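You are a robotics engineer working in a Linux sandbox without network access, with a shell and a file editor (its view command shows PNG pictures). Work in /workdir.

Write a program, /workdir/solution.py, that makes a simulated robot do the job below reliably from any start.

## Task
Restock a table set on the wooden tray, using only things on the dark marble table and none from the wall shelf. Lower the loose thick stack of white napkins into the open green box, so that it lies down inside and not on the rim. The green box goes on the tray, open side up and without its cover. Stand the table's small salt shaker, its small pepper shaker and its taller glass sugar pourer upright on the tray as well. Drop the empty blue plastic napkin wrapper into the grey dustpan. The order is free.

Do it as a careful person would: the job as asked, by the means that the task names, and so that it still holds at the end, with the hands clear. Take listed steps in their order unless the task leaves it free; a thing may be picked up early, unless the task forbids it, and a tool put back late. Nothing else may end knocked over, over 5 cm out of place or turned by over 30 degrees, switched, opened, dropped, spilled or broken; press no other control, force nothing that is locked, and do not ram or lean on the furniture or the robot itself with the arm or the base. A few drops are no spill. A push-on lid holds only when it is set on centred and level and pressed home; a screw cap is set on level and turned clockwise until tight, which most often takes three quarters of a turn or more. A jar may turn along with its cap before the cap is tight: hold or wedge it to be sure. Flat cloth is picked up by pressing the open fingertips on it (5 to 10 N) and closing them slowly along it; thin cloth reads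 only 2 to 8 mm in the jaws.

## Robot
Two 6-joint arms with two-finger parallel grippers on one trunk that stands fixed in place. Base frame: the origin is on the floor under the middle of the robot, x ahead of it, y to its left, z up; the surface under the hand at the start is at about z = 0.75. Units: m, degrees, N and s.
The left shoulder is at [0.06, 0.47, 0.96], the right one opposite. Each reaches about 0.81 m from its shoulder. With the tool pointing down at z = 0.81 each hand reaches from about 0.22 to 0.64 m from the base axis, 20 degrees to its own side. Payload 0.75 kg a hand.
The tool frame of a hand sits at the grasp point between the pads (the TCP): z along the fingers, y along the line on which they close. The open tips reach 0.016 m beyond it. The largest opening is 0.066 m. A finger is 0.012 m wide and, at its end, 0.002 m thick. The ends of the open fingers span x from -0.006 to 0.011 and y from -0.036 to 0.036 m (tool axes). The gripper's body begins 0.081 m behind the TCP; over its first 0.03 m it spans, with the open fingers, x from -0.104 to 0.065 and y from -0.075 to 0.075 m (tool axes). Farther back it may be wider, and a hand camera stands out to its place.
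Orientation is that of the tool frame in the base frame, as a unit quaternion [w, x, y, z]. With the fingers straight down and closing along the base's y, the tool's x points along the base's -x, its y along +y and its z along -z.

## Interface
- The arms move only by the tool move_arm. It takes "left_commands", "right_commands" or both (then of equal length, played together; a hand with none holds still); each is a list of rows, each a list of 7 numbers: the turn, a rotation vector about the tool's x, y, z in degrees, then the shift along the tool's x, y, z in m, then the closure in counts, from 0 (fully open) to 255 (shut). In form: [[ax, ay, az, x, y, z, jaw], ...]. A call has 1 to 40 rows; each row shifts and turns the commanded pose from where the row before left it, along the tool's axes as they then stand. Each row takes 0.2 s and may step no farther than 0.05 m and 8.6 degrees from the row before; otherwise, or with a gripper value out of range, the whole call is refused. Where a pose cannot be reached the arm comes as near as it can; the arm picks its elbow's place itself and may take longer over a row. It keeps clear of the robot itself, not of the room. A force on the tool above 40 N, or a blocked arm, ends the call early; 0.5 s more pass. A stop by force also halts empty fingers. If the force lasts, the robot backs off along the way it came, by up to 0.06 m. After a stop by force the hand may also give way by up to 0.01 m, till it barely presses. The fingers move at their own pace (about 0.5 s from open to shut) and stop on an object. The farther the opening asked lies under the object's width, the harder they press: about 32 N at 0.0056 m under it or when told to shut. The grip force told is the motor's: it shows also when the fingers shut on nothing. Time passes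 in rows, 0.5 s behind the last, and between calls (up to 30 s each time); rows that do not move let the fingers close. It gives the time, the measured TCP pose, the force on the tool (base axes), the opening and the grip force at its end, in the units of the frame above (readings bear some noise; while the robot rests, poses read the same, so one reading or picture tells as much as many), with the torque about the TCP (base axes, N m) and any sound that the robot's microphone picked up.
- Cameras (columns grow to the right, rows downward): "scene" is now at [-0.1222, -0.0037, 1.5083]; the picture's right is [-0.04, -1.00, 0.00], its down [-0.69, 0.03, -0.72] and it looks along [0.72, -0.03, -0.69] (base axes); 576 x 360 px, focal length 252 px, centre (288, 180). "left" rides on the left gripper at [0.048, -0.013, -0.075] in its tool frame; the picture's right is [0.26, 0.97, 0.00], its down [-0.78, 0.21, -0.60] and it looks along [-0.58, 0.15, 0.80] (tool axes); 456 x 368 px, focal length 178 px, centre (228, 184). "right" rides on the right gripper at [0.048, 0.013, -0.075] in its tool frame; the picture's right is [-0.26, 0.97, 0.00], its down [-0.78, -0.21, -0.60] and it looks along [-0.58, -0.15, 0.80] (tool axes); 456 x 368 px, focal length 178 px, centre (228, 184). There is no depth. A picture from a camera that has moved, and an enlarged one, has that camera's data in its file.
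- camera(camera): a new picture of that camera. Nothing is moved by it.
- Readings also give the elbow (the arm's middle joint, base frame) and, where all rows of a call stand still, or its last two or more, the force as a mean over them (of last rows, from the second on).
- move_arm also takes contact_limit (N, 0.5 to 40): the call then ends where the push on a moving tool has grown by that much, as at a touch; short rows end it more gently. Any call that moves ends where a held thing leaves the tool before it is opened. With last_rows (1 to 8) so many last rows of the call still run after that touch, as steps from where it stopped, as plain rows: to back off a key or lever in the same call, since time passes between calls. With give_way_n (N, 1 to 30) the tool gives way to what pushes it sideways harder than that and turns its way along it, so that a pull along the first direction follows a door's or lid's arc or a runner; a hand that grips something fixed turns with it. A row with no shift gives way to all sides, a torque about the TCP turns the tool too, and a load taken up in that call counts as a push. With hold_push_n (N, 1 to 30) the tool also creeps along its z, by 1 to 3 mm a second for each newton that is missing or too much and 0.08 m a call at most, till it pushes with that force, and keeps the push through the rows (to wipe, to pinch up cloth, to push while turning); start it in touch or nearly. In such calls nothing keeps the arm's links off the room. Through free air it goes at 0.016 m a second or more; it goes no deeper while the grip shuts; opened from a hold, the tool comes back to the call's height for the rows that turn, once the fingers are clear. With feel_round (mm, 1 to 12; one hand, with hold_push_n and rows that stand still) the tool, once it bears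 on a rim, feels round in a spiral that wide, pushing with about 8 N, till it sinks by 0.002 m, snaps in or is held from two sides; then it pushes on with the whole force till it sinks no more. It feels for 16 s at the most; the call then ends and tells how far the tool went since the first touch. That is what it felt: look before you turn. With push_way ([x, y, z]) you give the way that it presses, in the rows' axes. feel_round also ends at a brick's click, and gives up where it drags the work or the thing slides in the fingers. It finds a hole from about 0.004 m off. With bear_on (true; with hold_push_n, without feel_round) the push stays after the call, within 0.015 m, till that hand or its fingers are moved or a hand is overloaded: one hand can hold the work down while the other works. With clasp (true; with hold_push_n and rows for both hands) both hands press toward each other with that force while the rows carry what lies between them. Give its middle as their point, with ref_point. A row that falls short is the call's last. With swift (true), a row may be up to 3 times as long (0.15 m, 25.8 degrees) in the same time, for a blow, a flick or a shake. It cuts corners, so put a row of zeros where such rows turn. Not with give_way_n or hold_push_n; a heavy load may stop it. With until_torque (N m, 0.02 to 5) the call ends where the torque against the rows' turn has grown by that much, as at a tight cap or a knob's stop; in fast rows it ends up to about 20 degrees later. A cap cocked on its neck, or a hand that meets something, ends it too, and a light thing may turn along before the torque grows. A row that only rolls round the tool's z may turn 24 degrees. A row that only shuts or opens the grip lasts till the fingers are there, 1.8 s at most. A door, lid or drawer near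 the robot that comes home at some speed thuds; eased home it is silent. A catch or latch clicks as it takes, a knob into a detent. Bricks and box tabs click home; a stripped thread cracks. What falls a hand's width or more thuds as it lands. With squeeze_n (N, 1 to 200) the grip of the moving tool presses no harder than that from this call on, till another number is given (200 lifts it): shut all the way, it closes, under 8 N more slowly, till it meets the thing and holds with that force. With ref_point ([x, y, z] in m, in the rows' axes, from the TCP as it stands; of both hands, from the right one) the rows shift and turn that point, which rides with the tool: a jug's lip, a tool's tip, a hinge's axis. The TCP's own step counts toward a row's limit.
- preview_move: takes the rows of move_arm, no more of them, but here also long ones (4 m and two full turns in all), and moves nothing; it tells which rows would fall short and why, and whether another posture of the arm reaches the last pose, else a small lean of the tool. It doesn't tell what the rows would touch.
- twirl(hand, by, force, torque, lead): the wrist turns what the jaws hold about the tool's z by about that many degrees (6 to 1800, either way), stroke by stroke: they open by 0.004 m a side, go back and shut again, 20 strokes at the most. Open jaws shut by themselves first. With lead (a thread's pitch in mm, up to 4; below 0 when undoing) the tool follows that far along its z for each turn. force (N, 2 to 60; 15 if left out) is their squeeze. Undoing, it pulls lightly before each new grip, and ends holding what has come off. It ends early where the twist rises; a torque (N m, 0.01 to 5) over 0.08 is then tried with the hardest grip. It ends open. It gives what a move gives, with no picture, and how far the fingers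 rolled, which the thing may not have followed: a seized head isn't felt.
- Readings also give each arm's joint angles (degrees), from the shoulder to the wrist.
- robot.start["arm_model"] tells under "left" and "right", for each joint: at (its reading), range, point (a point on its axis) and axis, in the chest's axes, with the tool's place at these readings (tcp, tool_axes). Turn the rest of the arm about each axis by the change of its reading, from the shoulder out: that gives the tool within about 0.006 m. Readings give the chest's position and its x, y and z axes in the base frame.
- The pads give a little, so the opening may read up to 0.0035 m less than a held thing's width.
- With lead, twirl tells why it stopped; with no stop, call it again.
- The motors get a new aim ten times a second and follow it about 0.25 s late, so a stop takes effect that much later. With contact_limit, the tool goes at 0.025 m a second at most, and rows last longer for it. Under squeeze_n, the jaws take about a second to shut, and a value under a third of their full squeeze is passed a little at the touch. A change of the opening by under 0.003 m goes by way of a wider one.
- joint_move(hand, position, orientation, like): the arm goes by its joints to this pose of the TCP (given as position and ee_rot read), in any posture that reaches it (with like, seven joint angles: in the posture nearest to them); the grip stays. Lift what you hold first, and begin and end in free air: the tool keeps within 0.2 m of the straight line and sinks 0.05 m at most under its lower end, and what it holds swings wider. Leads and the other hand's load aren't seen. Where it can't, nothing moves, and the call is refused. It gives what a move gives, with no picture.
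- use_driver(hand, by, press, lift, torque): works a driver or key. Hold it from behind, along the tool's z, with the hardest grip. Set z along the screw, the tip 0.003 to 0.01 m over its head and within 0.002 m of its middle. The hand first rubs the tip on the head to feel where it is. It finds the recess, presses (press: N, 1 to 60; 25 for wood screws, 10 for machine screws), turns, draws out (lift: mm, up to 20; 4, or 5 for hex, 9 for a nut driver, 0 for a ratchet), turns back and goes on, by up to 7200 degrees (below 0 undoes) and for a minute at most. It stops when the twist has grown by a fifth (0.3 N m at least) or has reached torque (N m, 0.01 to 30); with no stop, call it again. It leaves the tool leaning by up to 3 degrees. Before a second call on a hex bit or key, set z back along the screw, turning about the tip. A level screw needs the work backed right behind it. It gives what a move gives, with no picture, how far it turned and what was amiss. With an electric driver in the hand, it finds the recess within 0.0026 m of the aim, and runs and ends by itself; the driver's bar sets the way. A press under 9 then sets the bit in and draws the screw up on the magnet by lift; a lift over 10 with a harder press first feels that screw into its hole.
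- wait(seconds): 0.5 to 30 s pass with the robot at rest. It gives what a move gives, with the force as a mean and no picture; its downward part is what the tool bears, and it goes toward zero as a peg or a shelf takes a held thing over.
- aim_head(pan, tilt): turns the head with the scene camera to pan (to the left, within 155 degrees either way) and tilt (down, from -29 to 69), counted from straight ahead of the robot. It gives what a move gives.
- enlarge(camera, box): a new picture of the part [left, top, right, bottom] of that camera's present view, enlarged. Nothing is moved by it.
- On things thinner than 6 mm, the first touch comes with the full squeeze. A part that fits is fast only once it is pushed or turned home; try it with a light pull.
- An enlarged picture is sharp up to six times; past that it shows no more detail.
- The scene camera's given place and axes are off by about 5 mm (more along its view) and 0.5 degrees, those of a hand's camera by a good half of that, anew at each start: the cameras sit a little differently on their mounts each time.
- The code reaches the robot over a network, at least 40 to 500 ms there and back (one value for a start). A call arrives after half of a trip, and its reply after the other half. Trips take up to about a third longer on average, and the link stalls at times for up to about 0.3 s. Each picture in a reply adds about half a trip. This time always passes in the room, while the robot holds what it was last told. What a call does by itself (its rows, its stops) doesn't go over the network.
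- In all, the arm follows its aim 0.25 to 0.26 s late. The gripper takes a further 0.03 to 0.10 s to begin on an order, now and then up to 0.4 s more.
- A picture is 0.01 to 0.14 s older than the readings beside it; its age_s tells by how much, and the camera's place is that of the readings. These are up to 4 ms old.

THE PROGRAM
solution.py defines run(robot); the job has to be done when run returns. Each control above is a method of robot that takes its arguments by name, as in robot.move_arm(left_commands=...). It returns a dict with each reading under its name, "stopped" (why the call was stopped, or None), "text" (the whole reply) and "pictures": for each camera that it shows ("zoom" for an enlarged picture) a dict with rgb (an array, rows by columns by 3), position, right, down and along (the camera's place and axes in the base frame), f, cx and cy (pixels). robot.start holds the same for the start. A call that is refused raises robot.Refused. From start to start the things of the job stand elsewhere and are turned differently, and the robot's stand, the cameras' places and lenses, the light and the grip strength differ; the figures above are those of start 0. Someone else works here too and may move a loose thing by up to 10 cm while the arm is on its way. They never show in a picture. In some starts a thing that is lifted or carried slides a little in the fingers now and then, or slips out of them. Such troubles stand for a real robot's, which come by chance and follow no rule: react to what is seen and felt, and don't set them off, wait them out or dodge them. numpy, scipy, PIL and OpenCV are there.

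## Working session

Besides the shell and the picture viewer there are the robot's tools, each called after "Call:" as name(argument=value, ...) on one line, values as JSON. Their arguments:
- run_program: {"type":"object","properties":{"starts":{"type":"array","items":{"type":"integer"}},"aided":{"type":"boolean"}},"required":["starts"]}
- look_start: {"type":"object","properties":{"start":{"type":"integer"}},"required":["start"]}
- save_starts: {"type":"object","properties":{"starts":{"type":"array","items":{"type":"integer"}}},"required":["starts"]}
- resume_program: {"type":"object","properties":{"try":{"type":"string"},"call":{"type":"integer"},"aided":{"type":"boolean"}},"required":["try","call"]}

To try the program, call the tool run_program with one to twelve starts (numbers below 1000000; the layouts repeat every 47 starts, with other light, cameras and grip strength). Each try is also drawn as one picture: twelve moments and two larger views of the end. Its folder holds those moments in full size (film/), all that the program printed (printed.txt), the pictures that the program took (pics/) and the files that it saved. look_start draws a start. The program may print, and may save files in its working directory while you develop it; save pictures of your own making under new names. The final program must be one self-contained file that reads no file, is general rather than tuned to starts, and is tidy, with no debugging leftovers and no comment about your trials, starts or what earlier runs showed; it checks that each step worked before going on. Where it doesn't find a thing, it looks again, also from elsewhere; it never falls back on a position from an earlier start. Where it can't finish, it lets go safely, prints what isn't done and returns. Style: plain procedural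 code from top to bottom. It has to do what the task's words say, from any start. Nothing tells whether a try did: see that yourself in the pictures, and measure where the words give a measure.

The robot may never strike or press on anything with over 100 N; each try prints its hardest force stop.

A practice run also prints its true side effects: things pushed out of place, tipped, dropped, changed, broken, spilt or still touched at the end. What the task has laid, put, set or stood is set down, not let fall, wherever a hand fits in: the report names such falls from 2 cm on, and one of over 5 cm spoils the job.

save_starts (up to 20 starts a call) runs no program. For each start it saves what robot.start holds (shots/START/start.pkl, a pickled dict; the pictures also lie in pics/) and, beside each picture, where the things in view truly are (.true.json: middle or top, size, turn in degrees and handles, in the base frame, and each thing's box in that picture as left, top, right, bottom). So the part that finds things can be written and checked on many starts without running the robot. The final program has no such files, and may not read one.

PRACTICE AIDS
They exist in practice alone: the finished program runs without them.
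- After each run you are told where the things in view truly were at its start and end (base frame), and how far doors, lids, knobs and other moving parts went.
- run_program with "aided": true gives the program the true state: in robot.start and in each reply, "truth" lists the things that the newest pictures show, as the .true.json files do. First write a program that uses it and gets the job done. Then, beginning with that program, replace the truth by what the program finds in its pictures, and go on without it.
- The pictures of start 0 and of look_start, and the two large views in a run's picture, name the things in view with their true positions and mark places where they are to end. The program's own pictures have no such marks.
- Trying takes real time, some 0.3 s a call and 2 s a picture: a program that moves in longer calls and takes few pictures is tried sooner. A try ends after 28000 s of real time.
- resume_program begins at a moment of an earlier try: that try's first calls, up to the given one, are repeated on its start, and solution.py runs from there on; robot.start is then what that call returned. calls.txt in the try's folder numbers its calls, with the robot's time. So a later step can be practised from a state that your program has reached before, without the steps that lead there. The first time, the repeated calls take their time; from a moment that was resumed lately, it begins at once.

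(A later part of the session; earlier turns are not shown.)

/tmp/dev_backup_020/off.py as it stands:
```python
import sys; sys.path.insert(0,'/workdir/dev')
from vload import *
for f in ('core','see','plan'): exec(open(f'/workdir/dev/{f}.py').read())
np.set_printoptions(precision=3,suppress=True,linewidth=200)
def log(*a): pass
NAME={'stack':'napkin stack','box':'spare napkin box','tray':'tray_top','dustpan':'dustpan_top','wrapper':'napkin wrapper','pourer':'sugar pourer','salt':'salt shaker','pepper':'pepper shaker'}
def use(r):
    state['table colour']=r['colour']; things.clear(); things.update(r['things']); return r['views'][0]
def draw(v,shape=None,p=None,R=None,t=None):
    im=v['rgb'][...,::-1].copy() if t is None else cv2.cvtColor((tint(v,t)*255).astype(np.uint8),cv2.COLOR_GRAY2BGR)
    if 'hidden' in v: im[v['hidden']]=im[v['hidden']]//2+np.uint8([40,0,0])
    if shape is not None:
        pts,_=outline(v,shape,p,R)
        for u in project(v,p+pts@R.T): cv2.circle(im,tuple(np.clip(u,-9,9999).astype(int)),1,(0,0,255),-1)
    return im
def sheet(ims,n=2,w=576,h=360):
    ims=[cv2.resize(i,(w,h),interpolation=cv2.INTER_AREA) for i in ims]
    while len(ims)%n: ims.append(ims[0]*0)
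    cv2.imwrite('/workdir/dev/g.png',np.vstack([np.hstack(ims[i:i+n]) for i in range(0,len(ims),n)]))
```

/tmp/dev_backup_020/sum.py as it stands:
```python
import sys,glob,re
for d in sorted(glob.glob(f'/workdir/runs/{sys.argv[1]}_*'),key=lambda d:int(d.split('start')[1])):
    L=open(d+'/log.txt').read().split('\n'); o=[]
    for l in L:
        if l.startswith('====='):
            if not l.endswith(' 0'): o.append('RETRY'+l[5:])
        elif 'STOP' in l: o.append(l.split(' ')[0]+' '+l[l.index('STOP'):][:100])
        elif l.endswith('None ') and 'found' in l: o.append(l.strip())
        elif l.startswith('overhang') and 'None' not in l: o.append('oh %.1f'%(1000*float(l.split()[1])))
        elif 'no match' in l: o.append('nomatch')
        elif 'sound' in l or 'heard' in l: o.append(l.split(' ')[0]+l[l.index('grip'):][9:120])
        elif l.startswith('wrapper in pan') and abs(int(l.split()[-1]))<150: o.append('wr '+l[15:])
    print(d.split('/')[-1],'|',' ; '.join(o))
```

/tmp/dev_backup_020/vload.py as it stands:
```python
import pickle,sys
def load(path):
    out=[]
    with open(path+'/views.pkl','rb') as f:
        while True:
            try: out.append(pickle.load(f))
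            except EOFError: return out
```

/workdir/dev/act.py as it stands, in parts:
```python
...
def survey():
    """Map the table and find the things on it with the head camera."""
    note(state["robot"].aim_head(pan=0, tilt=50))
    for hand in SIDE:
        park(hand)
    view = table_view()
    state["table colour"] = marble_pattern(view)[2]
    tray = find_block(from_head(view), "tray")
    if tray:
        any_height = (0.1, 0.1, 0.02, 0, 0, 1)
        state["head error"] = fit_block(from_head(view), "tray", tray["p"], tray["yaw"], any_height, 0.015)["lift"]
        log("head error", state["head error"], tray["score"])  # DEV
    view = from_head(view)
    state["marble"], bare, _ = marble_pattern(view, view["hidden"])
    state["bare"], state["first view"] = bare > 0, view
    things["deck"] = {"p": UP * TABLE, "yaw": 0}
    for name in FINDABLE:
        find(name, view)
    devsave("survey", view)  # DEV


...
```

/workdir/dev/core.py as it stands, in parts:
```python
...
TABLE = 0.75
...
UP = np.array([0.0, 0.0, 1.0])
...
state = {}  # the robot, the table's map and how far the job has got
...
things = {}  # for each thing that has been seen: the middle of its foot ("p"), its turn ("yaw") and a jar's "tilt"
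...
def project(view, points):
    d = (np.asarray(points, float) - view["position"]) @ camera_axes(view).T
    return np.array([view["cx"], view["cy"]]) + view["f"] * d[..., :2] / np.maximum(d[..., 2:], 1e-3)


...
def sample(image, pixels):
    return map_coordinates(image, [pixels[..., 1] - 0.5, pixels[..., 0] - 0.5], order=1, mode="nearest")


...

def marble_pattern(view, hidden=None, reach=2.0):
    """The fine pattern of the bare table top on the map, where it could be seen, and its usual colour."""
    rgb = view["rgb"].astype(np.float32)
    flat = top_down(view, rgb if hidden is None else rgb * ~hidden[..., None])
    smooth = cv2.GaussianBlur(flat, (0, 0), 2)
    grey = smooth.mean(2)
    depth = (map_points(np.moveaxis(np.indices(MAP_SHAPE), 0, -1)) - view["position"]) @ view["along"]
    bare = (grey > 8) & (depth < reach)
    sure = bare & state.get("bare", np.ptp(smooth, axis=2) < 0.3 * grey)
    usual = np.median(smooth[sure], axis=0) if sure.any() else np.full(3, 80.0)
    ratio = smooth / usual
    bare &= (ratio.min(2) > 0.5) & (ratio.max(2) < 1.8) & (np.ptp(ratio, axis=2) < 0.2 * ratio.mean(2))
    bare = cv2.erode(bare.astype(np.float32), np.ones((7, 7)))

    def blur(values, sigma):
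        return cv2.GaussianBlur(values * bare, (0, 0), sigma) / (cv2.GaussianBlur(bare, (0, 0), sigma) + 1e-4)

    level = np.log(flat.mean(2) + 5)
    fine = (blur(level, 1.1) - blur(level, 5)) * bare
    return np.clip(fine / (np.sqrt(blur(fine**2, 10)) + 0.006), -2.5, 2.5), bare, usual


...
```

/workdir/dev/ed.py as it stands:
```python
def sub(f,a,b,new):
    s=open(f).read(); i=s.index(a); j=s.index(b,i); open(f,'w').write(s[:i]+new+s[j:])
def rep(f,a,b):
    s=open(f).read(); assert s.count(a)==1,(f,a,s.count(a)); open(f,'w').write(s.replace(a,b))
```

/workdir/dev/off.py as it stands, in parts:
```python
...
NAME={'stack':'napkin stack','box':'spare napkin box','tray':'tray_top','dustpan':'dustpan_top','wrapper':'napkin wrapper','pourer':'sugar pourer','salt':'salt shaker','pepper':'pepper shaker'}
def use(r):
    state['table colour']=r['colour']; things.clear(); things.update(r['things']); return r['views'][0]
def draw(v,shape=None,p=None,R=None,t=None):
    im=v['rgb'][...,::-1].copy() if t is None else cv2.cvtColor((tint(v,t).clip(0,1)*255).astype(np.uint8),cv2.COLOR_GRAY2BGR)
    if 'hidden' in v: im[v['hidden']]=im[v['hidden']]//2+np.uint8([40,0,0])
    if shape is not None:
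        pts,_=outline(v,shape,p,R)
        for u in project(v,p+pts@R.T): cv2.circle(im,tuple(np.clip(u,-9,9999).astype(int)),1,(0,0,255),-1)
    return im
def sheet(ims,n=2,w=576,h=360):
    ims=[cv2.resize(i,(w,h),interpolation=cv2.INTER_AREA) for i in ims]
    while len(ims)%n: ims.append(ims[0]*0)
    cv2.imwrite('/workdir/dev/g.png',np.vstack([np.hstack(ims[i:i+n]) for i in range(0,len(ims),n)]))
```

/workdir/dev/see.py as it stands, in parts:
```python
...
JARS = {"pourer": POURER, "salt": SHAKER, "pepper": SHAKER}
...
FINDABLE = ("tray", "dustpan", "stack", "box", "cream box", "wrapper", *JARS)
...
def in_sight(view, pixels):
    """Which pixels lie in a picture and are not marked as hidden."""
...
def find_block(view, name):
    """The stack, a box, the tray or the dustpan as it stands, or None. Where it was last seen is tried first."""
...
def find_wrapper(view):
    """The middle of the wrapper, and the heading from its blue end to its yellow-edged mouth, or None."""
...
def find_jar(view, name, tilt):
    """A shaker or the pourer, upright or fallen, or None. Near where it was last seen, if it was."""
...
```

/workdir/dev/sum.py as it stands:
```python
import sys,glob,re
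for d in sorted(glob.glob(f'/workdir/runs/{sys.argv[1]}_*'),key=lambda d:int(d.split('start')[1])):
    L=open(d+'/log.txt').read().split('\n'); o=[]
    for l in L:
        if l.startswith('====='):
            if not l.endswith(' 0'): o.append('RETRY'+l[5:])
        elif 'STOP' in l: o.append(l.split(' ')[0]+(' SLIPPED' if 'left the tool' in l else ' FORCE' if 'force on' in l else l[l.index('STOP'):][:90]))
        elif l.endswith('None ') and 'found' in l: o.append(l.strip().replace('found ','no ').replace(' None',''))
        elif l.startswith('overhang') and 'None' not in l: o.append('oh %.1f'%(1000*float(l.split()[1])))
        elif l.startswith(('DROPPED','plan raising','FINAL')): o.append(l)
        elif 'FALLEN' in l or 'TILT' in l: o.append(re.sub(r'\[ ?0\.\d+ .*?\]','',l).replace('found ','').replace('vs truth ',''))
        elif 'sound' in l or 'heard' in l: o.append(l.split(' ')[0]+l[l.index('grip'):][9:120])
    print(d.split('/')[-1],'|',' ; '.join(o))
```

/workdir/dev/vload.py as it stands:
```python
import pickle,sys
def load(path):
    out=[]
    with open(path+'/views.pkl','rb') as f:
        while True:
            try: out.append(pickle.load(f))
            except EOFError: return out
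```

Call:
run_program(starts=[484,486,487,488,490,491,492,493,494,496,497,499], aided=true)

```text
start 484: the program ran to its end; ended at 281 s after 192 calls; force stops 0; side effects: none; picture: runs/035_start484/film.png
truly, at the start (base frame, m): napkin stack middle [0.37, 0.23, 0.767]; spare napkin box top [0.275, -0.006, 0.753], turned -72.0 degrees; spare napkin box middle [0.275, -0.006, 0.78], turned -72.0 degrees; tray top [0.6, -0.163, 0.759], turned -91.0 degrees; salt shaker middle [0.377, -0.143, 0.794], turned 141.0 degrees; pepper shaker middle [0.243, -0.297, 0.794], turned 13.0 degrees; sugar pourer middle [0.326, -0.387, 0.817], turned 88.0 degrees; napkin wrapper middle [0.533, 0.471, 0.763]; dustpan top [0.6, 0.24, 0.755], turned 0.0 degrees; dustpan middle [0.562, 0.24, 0.782], turned 0.0 degrees
truly, at the end (base frame, m): napkin stack middle [0.575, -0.086, 0.778]; spare napkin box top [0.574, -0.084, 0.762], turned 179.0 degrees; spare napkin box middle [0.574, -0.084, 0.789], turned 179.0 degrees; tray top [0.6, -0.163, 0.759], turned -91.0 degrees; salt shaker middle [0.62, -0.2, 0.803], turned 16.0 degrees; pepper shaker middle [0.537, -0.274, 0.803], turned 28.0 degrees; sugar pourer middle [0.657, -0.279, 0.826], turned -14.0 degrees; napkin wrapper middle [0.604, 0.231, 0.767]; dustpan top [0.6, 0.24, 0.755], turned 0.0 degrees; standing paper napkin middle [0.599, -0.44, 0.84], its own corners [[0.598, -0.408, 0.79], [0.603, -0.472, 0.79], [0.605, -0.482, 0.888], [0.592, -0.398, 0.888]], 8% lying open
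All done.

start 486: the program ran to its end; ended at 3234 s after 1311 calls; force stops 0; side effects: salt tipped; picture: runs/035_start486/film.png
truly, at the start (base frame, m): napkin stack middle [0.32, 0.23, 0.767]; spare napkin box top [0.248, -0.02, 0.753], turned -88.0 degrees; spare napkin box middle [0.248, -0.02, 0.78], turned -88.0 degrees; tray top [0.506, -0.053, 0.759], turned 5.0 degrees; salt shaker middle [0.229, -0.182, 0.794], turned 65.0 degrees; pepper shaker middle [0.221, -0.268, 0.794], turned 112.0 degrees; sugar pourer middle [0.215, -0.357, 0.817], turned 66.0 degrees; napkin wrapper middle [0.483, 0.471, 0.763]; dustpan top [0.55, 0.24, 0.755], turned 0.0 degrees; standing paper napkin middle [0.549, -0.44, 0.84], its own corners [[0.548, -0.408, 0.79], [0.553, -0.472, 0.79], [0.555, -0.482, 0.888], [0.542, -0.398, 0.888]], 8% lying open; full napkin box middle [0.55, -0.44, 0.785], turned -82.0 degrees; boxed napkin stack middle [0.55, -0.44, 0.772]; full napkin box base middle [0.55, -0.44, 0.757], turned -82.0 degrees; open paper napkin middle [0.54, -0.68, 0.751], its own corners [[0.443, -0.568, 0.75], [0.428, -0.777, 0.75], [0.637, -0.792, 0.75], [0.652, -0.583, 0.75]], 100% lying open
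truly, at the end (base frame, m): napkin stack middle [0.426, -0.03, 0.778]; spare napkin box top [0.428, -0.028, 0.762], turned -86.0 degrees; spare napkin box middle [0.428, -0.028, 0.789], turned -86.0 degrees; tray top [0.506, -0.053, 0.759], turned 5.0 degrees; salt shaker middle [0.211, -0.232, 0.769], turned -42.0 degrees; pepper shaker middle [0.497, -0.117, 0.803], turned 177.0 degrees; sugar pourer middle [0.566, -0.087, 0.826], turned 132.0 degrees; napkin wrapper middle [0.436, -0.114, 0.795]; dustpan top [0.545, 0.226, 0.755], turned 6.0 degrees; standing paper napkin middle [0.549, -0.44, 0.84], its own corners [[0.548, -0.408, 0.79], [0.553, -0.472, 0.79], [0.555, -0.482, 0.888], [0.542, -0.398, 0.888]], 8% lying open; full napkin box middle [0.55, -0.44, 0.785], turned -82.0 degrees
Not done: drop the wrapper into the dustpan; stand the salt shaker on the tray; stand the pepper shaker on the tray

start 487: the program ran to its end; ended at 285 s after 210 calls; force stops 0; side effects: none; picture: runs/035_start487/film.png
truly, at the start (base frame, m): napkin stack middle [0.32, 0.28, 0.767]; spare napkin box top [0.282, 0.133, 0.753], turned 126.0 degrees; spare napkin box middle [0.282, 0.133, 0.78], turned 126.0 degrees; tray top [0.51, -0.04, 0.759], turned -90.0 degrees; salt shaker middle [0.273, -0.004, 0.794], turned -64.0 degrees; pepper shaker middle [0.275, -0.184, 0.794], turned 69.0 degrees; sugar pourer middle [0.373, -0.361, 0.817], turned 146.0 degrees; napkin wrapper middle [0.483, 0.521, 0.763]; dustpan top [0.585, 0.287, 0.755], turned 1.0 degrees; wooden tray middle [0.51, -0.04, 0.781], turned -90.0 degrees; dustpan middle [0.547, 0.287, 0.782], turned 1.0 degrees
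truly, at the end (base frame, m): napkin stack middle [0.508, 0.034, 0.778]; spare napkin box top [0.511, 0.032, 0.762], turned 180.0 degrees; spare napkin box middle [0.511, 0.032, 0.789], turned 180.0 degrees; tray top [0.51, -0.04, 0.759], turned -90.0 degrees; salt shaker middle [0.446, -0.075, 0.803], turned -159.0 degrees; pepper shaker middle [0.491, -0.156, 0.803], turned 126.0 degrees; sugar pourer middle [0.579, -0.096, 0.826], turned -129.0 degrees; napkin wrapper middle [0.595, 0.282, 0.767]; dustpan top [0.585, 0.287, 0.755], turned 1.0 degrees; standing paper napkin middle [0.549, -0.39, 0.84], its own corners [[0.548, -0.358, 0.79], [0.553, -0.422, 0.79], [0.555, -0.432, 0.888], [0.542, -0.348, 0.888]], 8% lying open; full napkin box middle [0.55, -0.39, 0.785], turned -82.0 degrees
All done.

start 488: the program ran to its end; ended at 309 s after 201 calls; force stops 0; side effects: none; picture: runs/035_start488/film.png
truly, at the start (base frame, m): napkin stack middle [0.42, 0.23, 0.767]; spare napkin box top [0.322, -0.087, 0.753], turned -10.0 degrees; spare napkin box middle [0.322, -0.087, 0.78], turned -10.0 degrees; tray top [0.638, -0.133, 0.759], turned -98.0 degrees; salt shaker middle [0.345, -0.22, 0.794], turned 86.0 degrees; pepper shaker middle [0.403, -0.29, 0.794], turned 171.0 degrees; sugar pourer middle [0.326, -0.333, 0.817], turned 84.0 degrees; napkin wrapper middle [0.583, 0.471, 0.763]; dustpan top [0.65, 0.24, 0.755], turned 0.0 degrees; dustpan middle [0.612, 0.24, 0.782], turned 0.0 degrees
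truly, at the end (base frame, m): napkin stack middle [0.623, -0.072, 0.778]; spare napkin box top [0.622, -0.071, 0.762], turned -99.0 degrees; spare napkin box middle [0.622, -0.071, 0.789], turned -99.0 degrees; tray top [0.638, -0.133, 0.759], turned -98.0 degrees; salt shaker middle [0.625, -0.246, 0.803], turned 21.0 degrees; pepper shaker middle [0.563, -0.218, 0.803], turned 154.0 degrees; sugar pourer middle [0.693, -0.219, 0.826], turned 149.0 degrees; napkin wrapper middle [0.662, 0.234, 0.766]; dustpan top [0.65, 0.24, 0.755], turned 0.0 degrees
All done.

start 490: the program ran to its end; ended at 274 s after 197 calls; force stops 0; side effects: none; picture: runs/035_start490/film.png
truly, at the start (base frame, m): napkin stack middle [0.42, 0.23, 0.767]; spare napkin box top [0.348, -0.016, 0.753], turned 70.0 degrees; spare napkin box middle [0.348, -0.016, 0.78], turned 70.0 degrees; tray top [0.61, -0.09, 0.759], turned -90.0 degrees; salt shaker middle [0.293, -0.182, 0.794], turned -3.0 degrees; pepper shaker middle [0.438, -0.141, 0.794], turned 14.0 degrees; sugar pourer middle [0.302, -0.317, 0.817], turned -148.0 degrees; napkin wrapper middle [0.583, 0.471, 0.763]; dustpan top [0.65, 0.24, 0.755], turned 0.0 degrees; dustpan middle [0.612, 0.24, 0.782], turned 0.0 degrees
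truly, at the end (base frame, m): napkin stack middle [0.587, -0.034, 0.778]; spare napkin box top [0.586, -0.031, 0.762], turned -1.0 degrees; spare napkin box middle [0.586, -0.031, 0.789], turned -1.0 degrees; tray top [0.61, -0.09, 0.759], turned -90.0 degrees; salt shaker middle [0.617, -0.167, 0.803], turned -146.0 degrees; pepper shaker middle [0.55, -0.204, 0.803], turned 76.0 degrees; sugar pourer middle [0.678, -0.206, 0.826], turned 113.0 degrees; napkin wrapper middle [0.671, 0.233, 0.768]; dustpan top [0.65, 0.24, 0.755], turned 0.0 degrees
All done.

start 491: the program ran to its end; ended at 270 s after 194 calls; force stops 1, the hardest at 40 N; side effects: none; picture: runs/035_start491/film.png
truly, at the start (base frame, m): napkin stack middle [0.37, 0.28, 0.767]; spare napkin box top [0.272, 0.153, 0.753], turned 86.0 degrees; spare napkin box middle [0.272, 0.153, 0.78], turned 86.0 degrees; tray top [0.56, -0.04, 0.759], turned -90.0 degrees; salt shaker middle [0.266, -0.059, 0.794], turned 67.0 degrees; pepper shaker middle [0.244, -0.27, 0.794], turned -15.0 degrees; sugar pourer middle [0.286, -0.365, 0.817], turned 122.0 degrees; napkin wrapper middle [0.533, 0.521, 0.763]; dustpan top [0.589, 0.287, 0.755], turned 177.0 degrees; dustpan middle [0.627, 0.285, 0.782], turned 177.0 degrees; wooden tray middle [0.56, -0.04, 0.781], turned -90.0 degrees; standing paper napkin middle [0.599, -0.39, 0.84], its own corners [[0.598, -0.358, 0.79], [0.603, -0.422, 0.79], [0.605, -0.432, 0.888], [0.592, -0.348, 0.888]], 8% lying open
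truly, at the end (base frame, m): napkin stack middle [0.528, 0.008, 0.778]; spare napkin box top [0.531, 0.005, 0.762], turned -179.0 degrees; spare napkin box middle [0.531, 0.005, 0.789], turned -179.0 degrees; tray top [0.56, -0.04, 0.759], turned -90.0 degrees; salt shaker middle [0.563, -0.151, 0.803], turned 123.0 degrees; pepper shaker middle [0.5, -0.115, 0.803], turned -24.0 degrees; sugar pourer middle [0.624, -0.101, 0.826], turned 41.0 degrees; napkin wrapper middle [0.584, 0.289, 0.768]; dustpan top [0.589, 0.287, 0.755], turned 177.0 degrees
All done.

start 492: the program ran to its end; ended at 357 s after 266 calls; force stops 0; side effects: none; picture: runs/035_start492/film.png
truly, at the start (base frame, m): napkin stack middle [0.37, 0.23, 0.767]; spare napkin box top [0.267, 0.087, 0.753], turned 77.0 degrees; spare napkin box middle [0.267, 0.087, 0.78], turned 77.0 degrees; tray top [0.56, -0.09, 0.759], turned -90.0 degrees; salt shaker middle [0.249, -0.191, 0.794], turned -7.0 degrees; pepper shaker middle [0.322, -0.227, 0.794], turned -76.0 degrees; sugar pourer middle [0.301, -0.309, 0.817], turned -1.0 degrees; napkin wrapper middle [0.533, 0.471, 0.763]; dustpan top [0.6, 0.24, 0.755], turned 0.0 degrees; dustpan middle [0.562, 0.24, 0.782], turned 0.0 degrees; wooden tray middle [0.56, -0.09, 0.781], turned -90.0 degrees
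truly, at the end (base frame, m): napkin stack middle [0.536, -0.014, 0.778]; spare napkin box top [0.535, -0.012, 0.762], turned -2.0 degrees; spare napkin box middle [0.535, -0.012, 0.789], turned -2.0 degrees; tray top [0.56, -0.09, 0.759], turned -90.0 degrees; salt shaker middle [0.566, -0.206, 0.803], turned 13.0 degrees; pepper shaker middle [0.499, -0.167, 0.803], turned -69.0 degrees; sugar pourer middle [0.631, -0.164, 0.826], turned -80.0 degrees; napkin wrapper middle [0.601, 0.234, 0.77]; dustpan top [0.6, 0.24, 0.755], turned 0.0 degrees; standing paper napkin middle [0.599, -0.44, 0.84], its own corners [[0.598, -0.408, 0.79], [0.603, -0.472, 0.79], [0.605, -0.482, 0.888], [0.592, -0.398, 0.888]], 8% lying open
All done.

start 493: the program ran to its end; ended at 281 s after 194 calls; force stops 0; side effects: none; picture: runs/035_start493/film.png
truly, at the start (base frame, m): napkin stack middle [0.37, 0.23, 0.767]; spare napkin box top [0.295, 0.092, 0.753], turned -98.0 degrees; spare napkin box middle [0.295, 0.092, 0.78], turned -98.0 degrees; tray top [0.576, -0.102, 0.759], turned 90.0 degrees; salt shaker middle [0.279, -0.094, 0.794], turned 16.0 degrees; pepper shaker middle [0.236, -0.196, 0.794], turned -61.0 degrees; sugar pourer middle [0.361, -0.421, 0.817], turned -173.0 degrees; napkin wrapper middle [0.533, 0.471, 0.763]; dustpan top [0.6, 0.24, 0.755], turned 0.0 degrees; dustpan middle [0.562, 0.24, 0.782], turned 0.0 degrees; wooden tray middle [0.576, -0.102, 0.781], turned 90.0 degrees
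truly, at the end (base frame, m): napkin stack middle [0.554, -0.029, 0.778]; spare napkin box top [0.552, -0.026, 0.762], turned 179.0 degrees; spare napkin box middle [0.552, -0.026, 0.789], turned 179.0 degrees; tray top [0.576, -0.102, 0.759], turned 90.0 degrees; salt shaker middle [0.581, -0.216, 0.803], turned -48.0 degrees; pepper shaker middle [0.516, -0.178, 0.803], turned -70.0 degrees; sugar pourer middle [0.64, -0.176, 0.826], turned 129.0 degrees; napkin wrapper middle [0.615, 0.233, 0.768]; dustpan top [0.6, 0.24, 0.755], turned 0.0 degrees
All done.

start 494: the program ran to its end; ended at 324 s after 191 calls; force stops 0; side effects: none; picture: runs/035_start494/film.png
truly, at the start (base frame, m): napkin stack middle [0.37, 0.23, 0.767]; spare napkin box top [0.306, 0.104, 0.753], turned -94.0 degrees; spare napkin box middle [0.306, 0.104, 0.78], turned -94.0 degrees; tray top [0.536, -0.096, 0.759], turned -94.0 degrees; salt shaker middle [0.32, -0.009, 0.794], turned 12.0 degrees; pepper shaker middle [0.335, -0.261, 0.794], turned 12.0 degrees; sugar pourer middle [0.339, -0.375, 0.817], turned 117.0 degrees; napkin wrapper middle [0.533, 0.471, 0.763]; dustpan top [0.6, 0.24, 0.755], turned 0.0 degrees; dustpan middle [0.562, 0.24, 0.782], turned 0.0 degrees; wooden tray middle [0.536, -0.096, 0.781], turned -94.0 degrees
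truly, at the end (base frame, m): napkin stack middle [0.528, -0.03, 0.778]; spare napkin box top [0.529, -0.031, 0.762], turned -95.0 degrees; spare napkin box middle [0.529, -0.031, 0.789], turned -95.0 degrees; tray top [0.536, -0.096, 0.759], turned -94.0 degrees; salt shaker middle [0.533, -0.208, 0.803], turned -5.0 degrees; pepper shaker middle [0.471, -0.166, 0.803], turned -3.0 degrees; sugar pourer middle [0.596, -0.158, 0.826], turned 54.0 degrees; napkin wrapper middle [0.594, 0.236, 0.77]; dustpan top [0.6, 0.24, 0.755], turned 0.0 degrees; standing paper napkin middle [0.599, -0.44, 0.84], its own corners [[0.598, -0.408, 0.79], [0.603, -0.472, 0.79], [0.605, -0.482, 0.888], [0.592, -0.398, 0.888]], 8% lying open
All done.

start 496: the program ran to its end; ended at 275 s after 198 calls; force stops 0; side effects: none; picture: runs/035_start496/film.png
truly, at the start (base frame, m): napkin stack middle [0.37, 0.23, 0.767]; spare napkin box top [0.274, 0.097, 0.753], turned 71.0 degrees; spare napkin box middle [0.274, 0.097, 0.78], turned 71.0 degrees; tray top [0.544, -0.086, 0.759], turned -95.0 degrees; salt shaker middle [0.298, -0.11, 0.794], turned -104.0 degrees; pepper shaker middle [0.336, -0.241, 0.794], turned 46.0 degrees; sugar pourer middle [0.438, -0.341, 0.817], turned 140.0 degrees; napkin wrapper middle [0.533, 0.471, 0.763]; dustpan top [0.6, 0.24, 0.755], turned 0.0 degrees; wooden tray middle [0.544, -0.086, 0.781], turned -95.0 degrees; standing paper napkin middle [0.599, -0.44, 0.84], its own corners [[0.598, -0.408, 0.79], [0.603, -0.472, 0.79], [0.605, -0.482, 0.888], [0.592, -0.398, 0.888]], 8% lying open
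truly, at the end (base frame, m): napkin stack middle [0.526, -0.01, 0.778]; spare napkin box top [0.523, -0.007, 0.762], turned -4.0 degrees; spare napkin box middle [0.523, -0.007, 0.789], turned -4.0 degrees; tray top [0.544, -0.086, 0.759], turned -95.0 degrees; salt shaker middle [0.537, -0.2, 0.803], turned -116.0 degrees; pepper shaker middle [0.477, -0.157, 0.803], turned 45.0 degrees; sugar pourer middle [0.607, -0.146, 0.826], turned 92.0 degrees; napkin wrapper middle [0.602, 0.239, 0.768]; dustpan top [0.6, 0.24, 0.755], turned 0.0 degrees; standing paper napkin middle [0.599, -0.44, 0.84], its own corners [[0.598, -0.408, 0.79], [0.603, -0.472, 0.79], [0.605, -0.482, 0.888], [0.592, -0.398, 0.888]], 8% lying open
All done.

start 497: the program ran to its end; ended at 313 s after 201 calls; force stops 0; side effects: none; picture: runs/035_start497/film.png
truly, at the start (base frame, m): napkin stack middle [0.42, 0.23, 0.767]; spare napkin box top [0.339, 0.097, 0.753], turned -1.0 degrees; spare napkin box middle [0.339, 0.097, 0.78], turned -1.0 degrees; tray top [0.643, -0.093, 0.759], turned 94.0 degrees; salt shaker middle [0.298, -0.094, 0.794], turned -61.0 degrees; pepper shaker middle [0.314, -0.265, 0.794], turned -61.0 degrees; sugar pourer middle [0.428, -0.298, 0.817], turned 85.0 degrees; napkin wrapper middle [0.583, 0.471, 0.763]; dustpan top [0.65, 0.24, 0.755], turned 0.0 degrees; wooden tray middle [0.643, -0.093, 0.781], turned 94.0 degrees; dustpan middle [0.612, 0.24, 0.782], turned 0.0 degrees
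truly, at the end (base frame, m): napkin stack middle [0.61, -0.052, 0.778]; spare napkin box middle [0.608, -0.049, 0.789], turned -88.0 degrees; salt shaker middle [0.649, -0.168, 0.803], turned -166.0 degrees; pepper shaker middle [0.586, -0.211, 0.803], turned -103.0 degrees; sugar pourer middle [0.714, -0.203, 0.826], turned 22.0 degrees; napkin wrapper middle [0.672, 0.232, 0.768]; dustpan top [0.65, 0.24, 0.755], turned 0.0 degrees
All done.

start 499: the program ran to its end; ended at 290 s after 203 calls; force stops 0; side effects: none; picture: runs/035_start499/film.png
truly, at the start (base frame, m): napkin stack middle [0.32, 0.23, 0.767]; spare napkin box top [0.251, 0.032, 0.753], turned -167.0 degrees; spare napkin box middle [0.251, 0.032, 0.78], turned -167.0 degrees; tray top [0.51, -0.09, 0.759], turned -90.0 degrees; salt shaker middle [0.306, -0.214, 0.794], turned -161.0 degrees; pepper shaker middle [0.229, -0.265, 0.794], turned -91.0 degrees; sugar pourer middle [0.274, -0.404, 0.817], turned -162.0 degrees; napkin wrapper middle [0.483, 0.471, 0.763]; dustpan top [0.55, 0.24, 0.755], turned 0.0 degrees; standing paper napkin middle [0.549, -0.44, 0.84], its own corners [[0.548, -0.408, 0.79], [0.553, -0.472, 0.79], [0.555, -0.482, 0.888], [0.542, -0.398, 0.888]], 8% lying open; full napkin box middle [0.55, -0.44, 0.785], turned -82.0 degrees; boxed napkin stack middle [0.55, -0.44, 0.772]; full napkin box base middle [0.55, -0.44, 0.757], turned -82.0 degrees; dustpan middle [0.512, 0.24, 0.782], turned 0.0 degrees; wooden tray middle [0.51, -0.09, 0.781], turned -90.0 degrees; open paper napkin middle [0.54, -0.68, 0.751], its own corners [[0.443, -0.568, 0.75], [0.428, -0.777, 0.75], [0.637, -0.792, 0.75], [0.652, -0.583, 0.75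]], 100% lying open
truly, at the end (base frame, m): napkin stack middle [0.509, -0.01, 0.778]; spare napkin box top [0.513, -0.012, 0.762], turned -90.0 degrees; spare napkin box middle [0.513, -0.012, 0.789], turned -90.0 degrees; tray top [0.51, -0.09, 0.759], turned -90.0 degrees; salt shaker middle [0.451, -0.127, 0.803], turned 179.0 degrees; pepper shaker middle [0.491, -0.203, 0.803], turned -67.0 degrees; sugar pourer middle [0.576, -0.149, 0.826], turned 122.0 degrees; napkin wrapper middle [0.555, 0.238, 0.767]; dustpan top [0.55, 0.24, 0.755], turned 0.0 degrees; standing paper napkin middle [0.549, -0.44, 0.84], its own corners [[0.548, -0.408, 0.79], [0.553, -0.472, 0.79], [0.555, -0.482, 0.888], [0.542, -0.398, 0.888]], 8% lying open; full napkin box middle [0.55, -0.44, 0.785], turned -82.0 degrees
All done.
```

```bash
cd /workdir; python3 dev/sum.py 035 | grep -v start486 | cut -c1-260; grep -n '=====\|STOP\|FINAL\|plan ' runs/035_start486/log.txt | cut -c1-150 | head -40
```

```text
035_start484 | oh -7.0 ; FINAL ; oh -6.5
035_start487 | RETRY pourer 1 ; [104] no pepper hand ; oh -6.0 ; FINAL ; oh -6.8
035_start488 | oh -6.8 ; FINAL ; oh -6.7
035_start490 | [96] no pepper hand ; oh -6.9 ; FINAL ; oh -4.5
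035_start491 | [59] FORCE ; oh -6.6 ; FINAL ; oh -2.6
035_start492 | [48] no pourer hand ; [51] no pourer hand ; RETRY pourer 1 ; [122] SLIPPED ; [127] no pepper hand ; [128] no pepper head ; [130] no pepper head ; [137] pepper head  180 s=0.48 [-3.  2.] TILT 93 z 0.769 FALLEN ; [144] pepper head  180 s=0.49 [-3.
035_start493 | oh -6.7 ; FINAL ; oh -4.1
035_start494 | oh -6.7 ; FINAL ; oh -6.3
035_start496 | oh -7.1 ; FINAL ; oh -4.9
035_start497 | oh -6.7 ; FINAL ; oh -5.9
035_start499 | oh -6.6 ; FINAL ; oh -6.5
159:===== wrapper 0
172:STOP fell short
174:STOP fell short
175:[126] t=224.5 l p=[ 0.175  -0.2517  0.86  ] jaws F=[26.  4. 11.] open=0.0497 grip=0.1 STOP stopped in row 3 (left hand): the arm was blocked; the 
236:===== wrapper 1
238:STOP fell short
299:===== wrapper 2
300:[204] t=432.1 l p=[0.1401 0.4032 1.04  ] err=[-96.  687.1 172. ] rot=51.9 F=[9. 9. 1.] open=0.066 grip=0.0 STOP stopped in row 12 (left hand): the
360:===== wrapper 3
361:[241] t=527.2 l p=[0.1384 0.4031 1.0413] err=[-110.7  715.5  173.3] rot=29.7 F=[ 4.  8. -4.] open=0.066 grip=0.1 STOP stopped in row 12 (left hand
421:===== wrapper 4
422:[278] t=623.6 l p=[0.1439 0.4005 1.039 ] err=[-95.1 674.6 171. ] rot=54.5 F=[ 2. -1. -2.] open=0.066 grip=0.1 STOP stopped in row 12 (left hand): 
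471:===== pourer 0
472:plan pourer 5.7 [ 40.  -53.    6.8]
485:[319] t=716.0 r p=[ 0.3094 -0.3359  0.9304] err=[-255.6 -242.   -14.2] rot=55.3 F=[ 9. 10. -4.] open=0.0003 grip=24.1 STOP stopped in row 10 (righ
506:===== pourer 1
507:plan pourer 5.7 [ 40.  -53.1   6.9]
519:[341] t=768.9 r p=[ 0.2618 -0.347   0.9309] err=[-302.3 -253.3  -13.2] rot=58.0 F=[ 9. 11. -4.] open=0.0003 grip=26.3 STOP stopped in row 8 (right
540:===== pourer 2
541:plan pourer 5.8 [ 40.  -53.9   6.8]
631:===== salt 0
632:plan salt 7.2 [10.  -9.8 24.2]
717:===== salt 1
718:plan salt 7.2 [10.  -9.8 24.2]
803:===== salt 2
804:plan salt 7.1 [10.  -9.4 24.2]
889:===== salt 3
890:plan salt 7.1 [10.  -9.7 24.2]
975:===== salt 4
976:plan salt 7.1 [10.  -9.8 24.2]
1050:===== pepper 0
1051:plan raising pepper 30.4 left 260.0 [ 0.  0. -1.] [ 0.9848 -0.1736  0.    ]
1069:===== pepper 1
1070:plan raising pepper 30.4 left 258.00000000000006 [ 0.  0. -1.] [ 0.9781 -0.2079  0.    ]
1088:===== pepper 2
1089:plan raising pepper 30.4 left 258.00000000000006 [ 0.  0. -1.] [ 0.9781 -0.2079  0.    ]
1107:===== pepper 3
1108:plan raising pepper 30.4 left 258.00000000000006 [ 0.  0. -1.] [ 0.9781 -0.2079  0.    ]
1126:===== pepper 4
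1127:plan raising pepper 30.4 left 258.00000000000006 [ 0.  0. -1.] [ 0.9781 -0.2079  0.    ]
```

View /workdir/runs/035_start486/film.png

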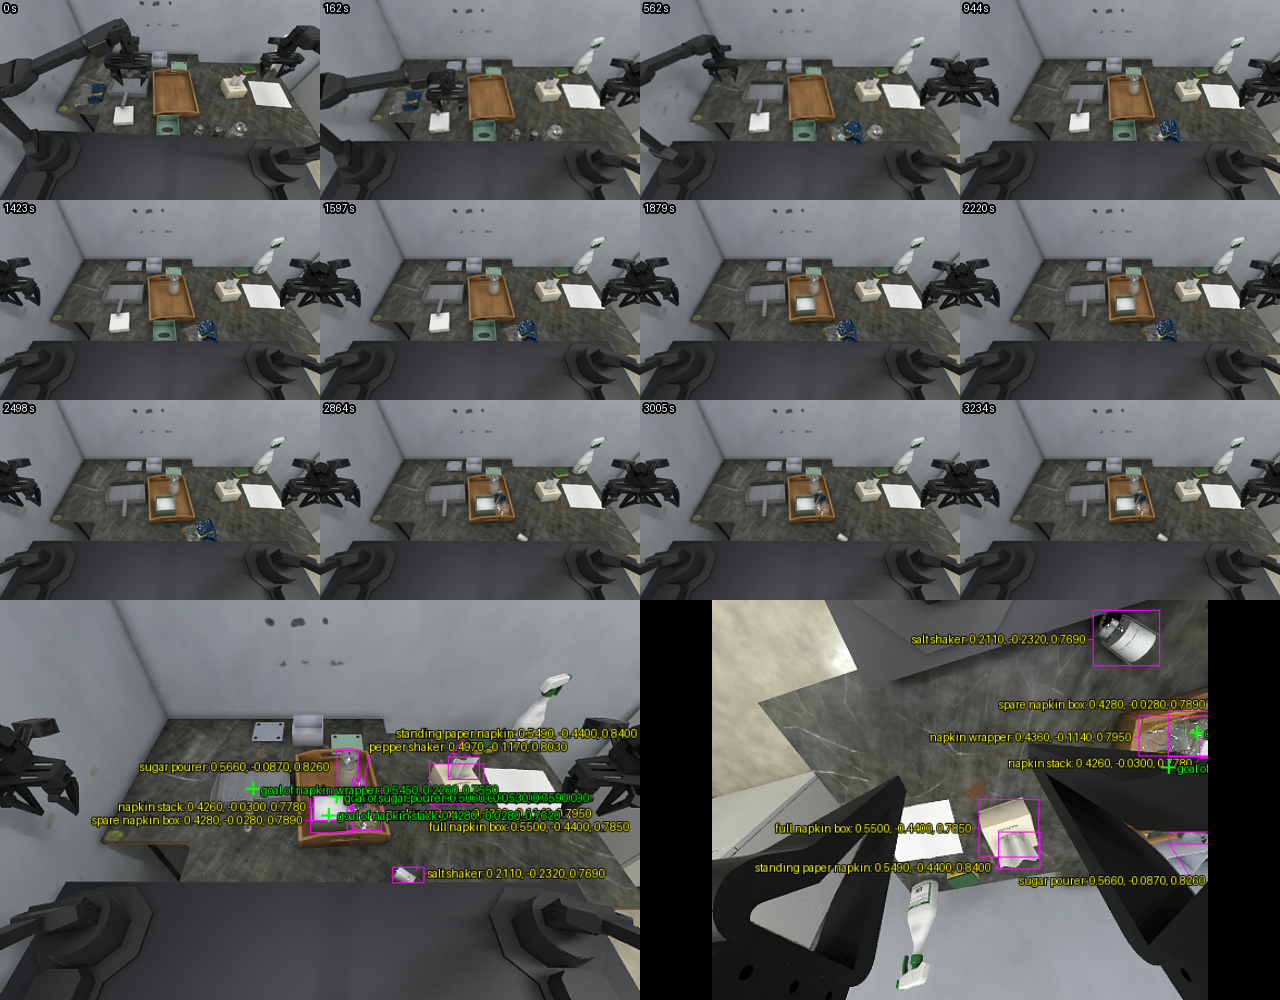

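```bash
cd /workdir; sed -n '1,176p' runs/035_start486/log.txt | grep 'found dustpan\|head error\|found.*head' | cut -c1-120 | head -42; cat > /tmp/v.py <<'E'
exec(open('/workdir/dev/off.py').read())
import pickle
with open('runs/035_start486/views.pkl','rb') as f:
    while True:
        r=pickle.load(f)
        if r['tag']=='survey': break
v=use(r); print(r['colour'])
sheet([draw(v),draw(v,t='dustpan')],1,1100,400)
E
python3 /tmp/v.py
```

```text
head error 0.005527224532374864 0.8666666666666667
[10] found tray head [ 0.501 -0.056  0.75 ] -86 s=0.86 vs truth [-5. -3.] -0.6
[10] found dustpan head None 
[10] found stack head None 
[10] found box head [ 0.242 -0.022  0.75 ] 1 s=1.00 vs truth [-6. -2.] -0.8
[10] found cream box head None 
[10] found wrapper head [0.472 0.471 0.75 ] 99 s=1.00 vs truth [-11.  -0.]
[10] found pourer head [ 0.208 -0.357  0.75 ] 0 s=0.66 vs truth [-7. -0.]
[10] found salt head [ 0.215 -0.269  0.75 ] 0 s=0.58 vs truth [-14. -87.]
[10] found pepper head [ 0.223 -0.184  0.75 ] 0 s=0.67 vs truth [ 2. 84.]
[31] found tray head [ 0.501 -0.056  0.75 ] -86 s=0.86 vs truth [-5. -3.] -0.6
[31] found dustpan head None 
[31] found box head [ 0.242 -0.022  0.75 ] 1 s=1.00 vs truth [-6. -2.] -0.8
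[31] found wrapper head [0.472 0.471 0.75 ] 99 s=1.00 vs truth [-11.  -0.]
[31] found pourer head [ 0.208 -0.357  0.75 ] 0 s=0.66 vs truth [-7. -0.]
[31] found salt head [ 0.215 -0.269  0.75 ] 0 s=0.58 vs truth [-14. -87.]
[31] found pepper head [ 0.223 -0.184  0.75 ] 0 s=0.66 vs truth [ 2. 84.]
[33] found dustpan hand None 
[35] found dustpan hand None 
[37] found dustpan hand None 
[39] found dustpan hand None 
[42] found dustpan hand [ 0.082 -0.534  0.75 ] 180 s=0.53 vs truth [-468. -774.] 179.8
[44] found dustpan hand None 
[46] found dustpan hand None 
[48] found dustpan hand [0.234 0.04  0.75 ] 2 s=0.48 vs truth [-316. -200.] 2.1
[56] found tray head [ 0.501 -0.056  0.75 ] -86 s=0.86 vs truth [-5. -3.] -0.6
[56] found dustpan head None 
[56] found stack head None 
[56] found box head [ 0.242 -0.022  0.75 ] 1 s=1.00 vs truth [-6. -2.] -0.8
[56] found wrapper head [0.472 0.471 0.75 ] 99 s=1.00 vs truth [-11.  -0.]
[56] found pourer head [ 0.208 -0.357  0.75 ] 0 s=0.66 vs truth [-7. -0.]
[56] found salt head [ 0.215 -0.269  0.75 ] 0 s=0.58 vs truth [-14. -87.]
[56] found pepper head [ 0.223 -0.184  0.75 ] 0 s=0.66 vs truth [ 2. 84.]
[81] found tray head [ 0.501 -0.056  0.75 ] -86 s=0.86 vs truth [-5. -3.] -0.6
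[81] found dustpan head None 
[81] found stack head None 
[81] found box head [ 0.242 -0.022  0.75 ] 1 s=1.00 vs truth [-6. -2.] -0.8
[81] found cream box head [ 0.544 -0.44   0.75 ] 8 s=0.47 
[81] found wrapper head [0.472 0.471 0.75 ] 99 s=1.00 vs truth [-11.  -0.]
[81] found pourer head [ 0.208 -0.357  0.75 ] 0 s=0.66 vs truth [-7. -0.]
[81] found salt head [ 0.215 -0.269  0.75 ] 0 s=0.58 vs truth [-14. -87.]
[81] found pepper head [ 0.223 -0.184  0.75 ] 0 s=0.66 vs truth [ 2. 84.]
[132.267 114.554 105.468]
```

View /workdir/dev/g.png

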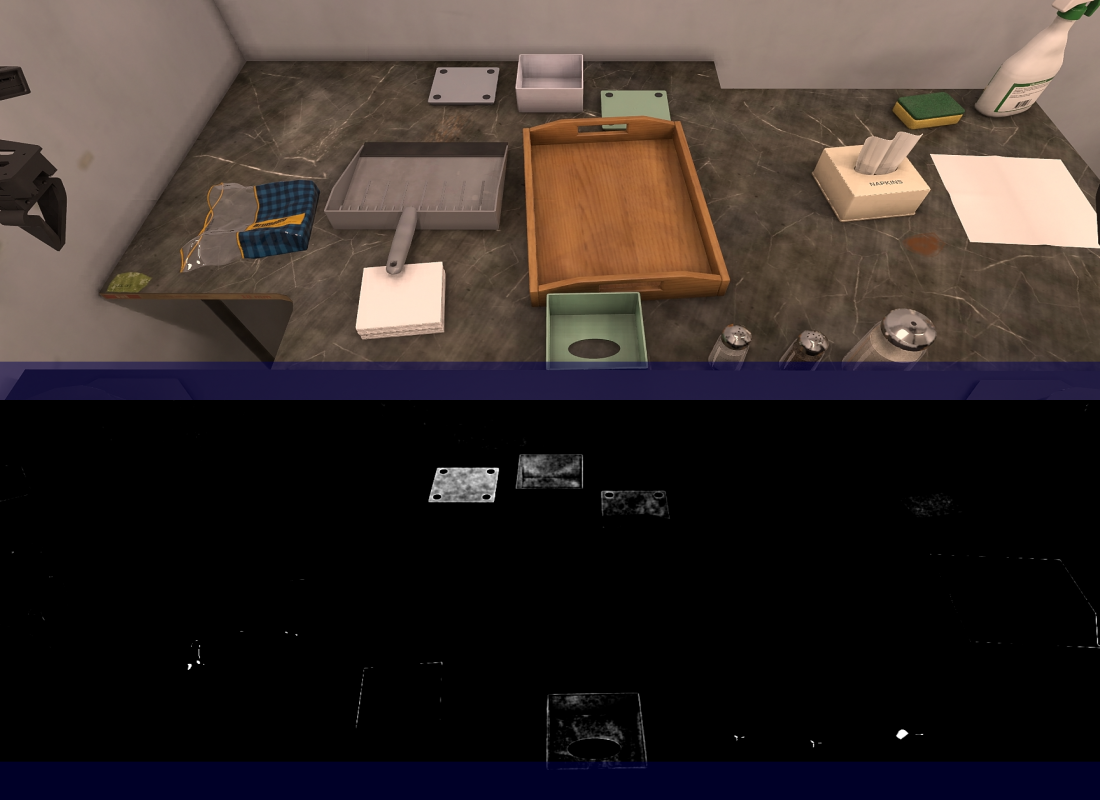

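```bash
cd /workdir; cat > dev/mk_surveys.py <<'E'
import glob,pickle,os
os.makedirs('/tmp/sv',exist_ok=True)
for d in sorted(glob.glob('runs/02[5-9]_*')+glob.glob('runs/03*_*')):
    o='/tmp/sv/'+d[5:]+'.pkl'
    if os.path.exists(o): continue
    try:
        with open(d+'/views.pkl','rb') as f:
            while True:
                r=pickle.load(f)
                if r['tag']=='survey': pickle.dump(r,open(o,'wb')); break
    except Exception as e: pass
print(len(os.listdir('/tmp/sv')))
E
python3 dev/mk_surveys.py; cat > /tmp/v.py <<'E'
exec(open('/workdir/dev/off.py').read())
import glob
seen=set(); out=[]
def marble_colour(view):
    pts=np.mgrid[0.25:0.65:0.004,-0.6:0.35:0.004,TABLE:TABLE+1:2].reshape(3,-1).T
    px=project(view,pts); px=px[in_sight(view,px)].astype(int)
    c=cv2.GaussianBlur(view['rgb'].astype(np.float32),(0,0),2)[px[:,1],px[:,0]]+1
    usual=np.median(c[c.max(1)<np.percentile(c.max(1),40)],axis=0)
    ratio=c/usual; ok=(ratio.min(1)>.5)&(ratio.max(1)<1.8)&(np.ptp(ratio,axis=1)<.2*ratio.mean(1))
    return usual,np.median(c[ok],axis=0),ok.mean()
for f in sorted(glob.glob('/tmp/sv/*.pkl')):
    k=f.split('start')[1]
    if k in seen: continue
    seen.add(k); r=pickle.load(open(f,'rb')); v=use(r)
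    u,m,sh=marble_colour(v); out.append((k[:-4],r['colour']/m,m,sh,u/m))
q=np.array([o[1] for o in out]); m=np.array([o[2] for o in out])
print(len(out),'old/new',np.percentile(q.mean(1),[0,10,50,90,97,100]),'chroma',np.percentile(q[:,0]/q[:,2],[0,10,50,90,100]))
print('share',np.percentile([o[3] for o in out],[0,50,100]),'sat',np.sort(np.ptp(m,axis=1)/m.mean(1))[-8:], 'bright',np.percentile(m.mean(1),[0,10,50,90,100]))
print([(o[0],o[1].mean().round(2)) for o in out if o[1].mean()>1.2], np.percentile([o[4].mean() for o in out],[0,50,100]))
E
python3 /tmp/v.py
```

```text
69
51 old/new [1.002 1.016 1.049 1.11  1.137 1.718] chroma [0.833 0.976 0.995 1.    1.004]
share [0.447 0.583 0.692] sat [0.135 0.136 0.147 0.157 0.158 0.164 0.271 0.405] bright [57.554 61.818 67.599 73.594 80.616]
[('486', np.float32(1.72))] [0.883 0.911 0.946]
```

```bash
cd /workdir; python3 - <<'E'
import sys; sys.path.insert(0,'dev')
from ed import *
c,s,p,a=['dev/%s.py'%n for n in ('core','see','plan','act')]
rep(c,'def marble_pattern(view','''def marble_colour(view):
    """The marble's colour in a picture of the whole work area, judged from that area's darker part."""
    pixels = project(view, np.mgrid[0.25:0.65:100j, -0.6:0.35:240j, TABLE:TABLE:1j].reshape(3, -1).T)
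    smooth = cv2.GaussianBlur(view["rgb"].astype(np.float32), (0, 0), 2)
    rgb = np.transpose([sample(smooth[..., k], pixels) for k in range(3)])
    return 1.16 * np.median(rgb[rgb.max(1) < np.percentile(rgb.max(1), 40)], axis=0)


def marble_pattern(view''')
rep(c,'''    sure = bare & state.get("bare", np.ptp(smooth, axis=2) < 0.3 * grey)
    usual = np.median(smooth[sure], axis=0) if sure.any() else np.full(3, 80.0)
''','''    sure = bare & state.get("bare", False)
    usual = np.median(smooth[sure], axis=0) if sure.any() else state["table colour"]
''')
rep(a,'state["table colour"] = marble_pattern(view)[2]','state["table colour"] = marble_colour(view)')
E
cat > dev/t_survey.py <<'E'
exec(open('/workdir/dev/off.py').read())
import glob
from multiprocessing import Pool
cv2.setNumThreads(1)
gain=np.array(eval(sys.argv[1])); every=int(sys.argv[2]); names=FINDABLE if len(sys.argv)>3 else FINDABLE[:6]
F={f.split('start')[1][:-4]:f for f in sorted(glob.glob('/tmp/sv/*.pkl'))}
keys=[k for i,k in enumerate(F) if i%every==0 or (k=='486' and (gain==1).all())]
def one(k):
    r=pickle.load(open(F[k],'rb')); v=dict(r['views'][0]); v['rgb']=np.clip(v['rgb']*gain,0,255).astype(np.uint8)
    things.clear(); things['deck']={'p':UP*TABLE,'yaw':0}; state['table colour']=marble_colour(v); state['first view']=v
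    out={}
    for n in names:
        f=find_jar(v,n,0) if n in JARS else find_wrapper(v) if n=='wrapper' else find_block(v,n)
        t=r['truth'].get(NAME.get(n,'full napkin box'))
        if f: things[n]=f
        e=np.nan if not(f and t) else np.linalg.norm((f['p']-t.get('centre',t.get('top')))[:2])*1000
        out[n]=(f['score'] if f else 0,e)
    return k,out
with Pool(3) as P: res=P.map(one,keys)
for n in names:
    a=np.array([o[n] for _,o in res]); bad=[(k,round(float(o[n][0]),2),np.round(o[n][1]).item()) for k,o in res if o[n][0]<.55 or o[n][1]>16]
    print(n,len(a),'score',np.percentile(a[:,0],[0,10,50]).round(2),bad[:7])
E
nproc; time python3 dev/t_survey.py '[1,1,1]' 1 2>&1 | tail
```

```text
2
tray 51 score [0.77 0.94 0.98] [('482', 0.99, 19.0), ('490', 0.94, 16.0)]
dustpan 51 score [0.36 0.7  0.8 ] [('18', 0.73, 17.0), ('22', 0.78, 17.0), ('3', 0.36, 336.0), ('470', 0.77, 16.0), ('482', 0.88, 18.0)]
stack 51 score [0.79 0.82 0.96] [('482', 0.8, 17.0)]
box 51 score [0.89 0.97 1.  ] [('482', 1.0, 17.0)]
cream box 51 score [0.61 0.66 0.79] [('482', 0.8, 21.0)]
wrapper 51 score [1. 1. 1.] [('18', 1.0, 19.0), ('20', 1.0, 18.0), ('15', 1.0, 19.0), ('22', 1.0, 18.0), ('24', 1.0, 17.0), ('25', 1.0, 17.0), ('72', 1.0, 19.0)]
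real	2m3.313s
user	3m45.812s
sys	0m2.685s
```

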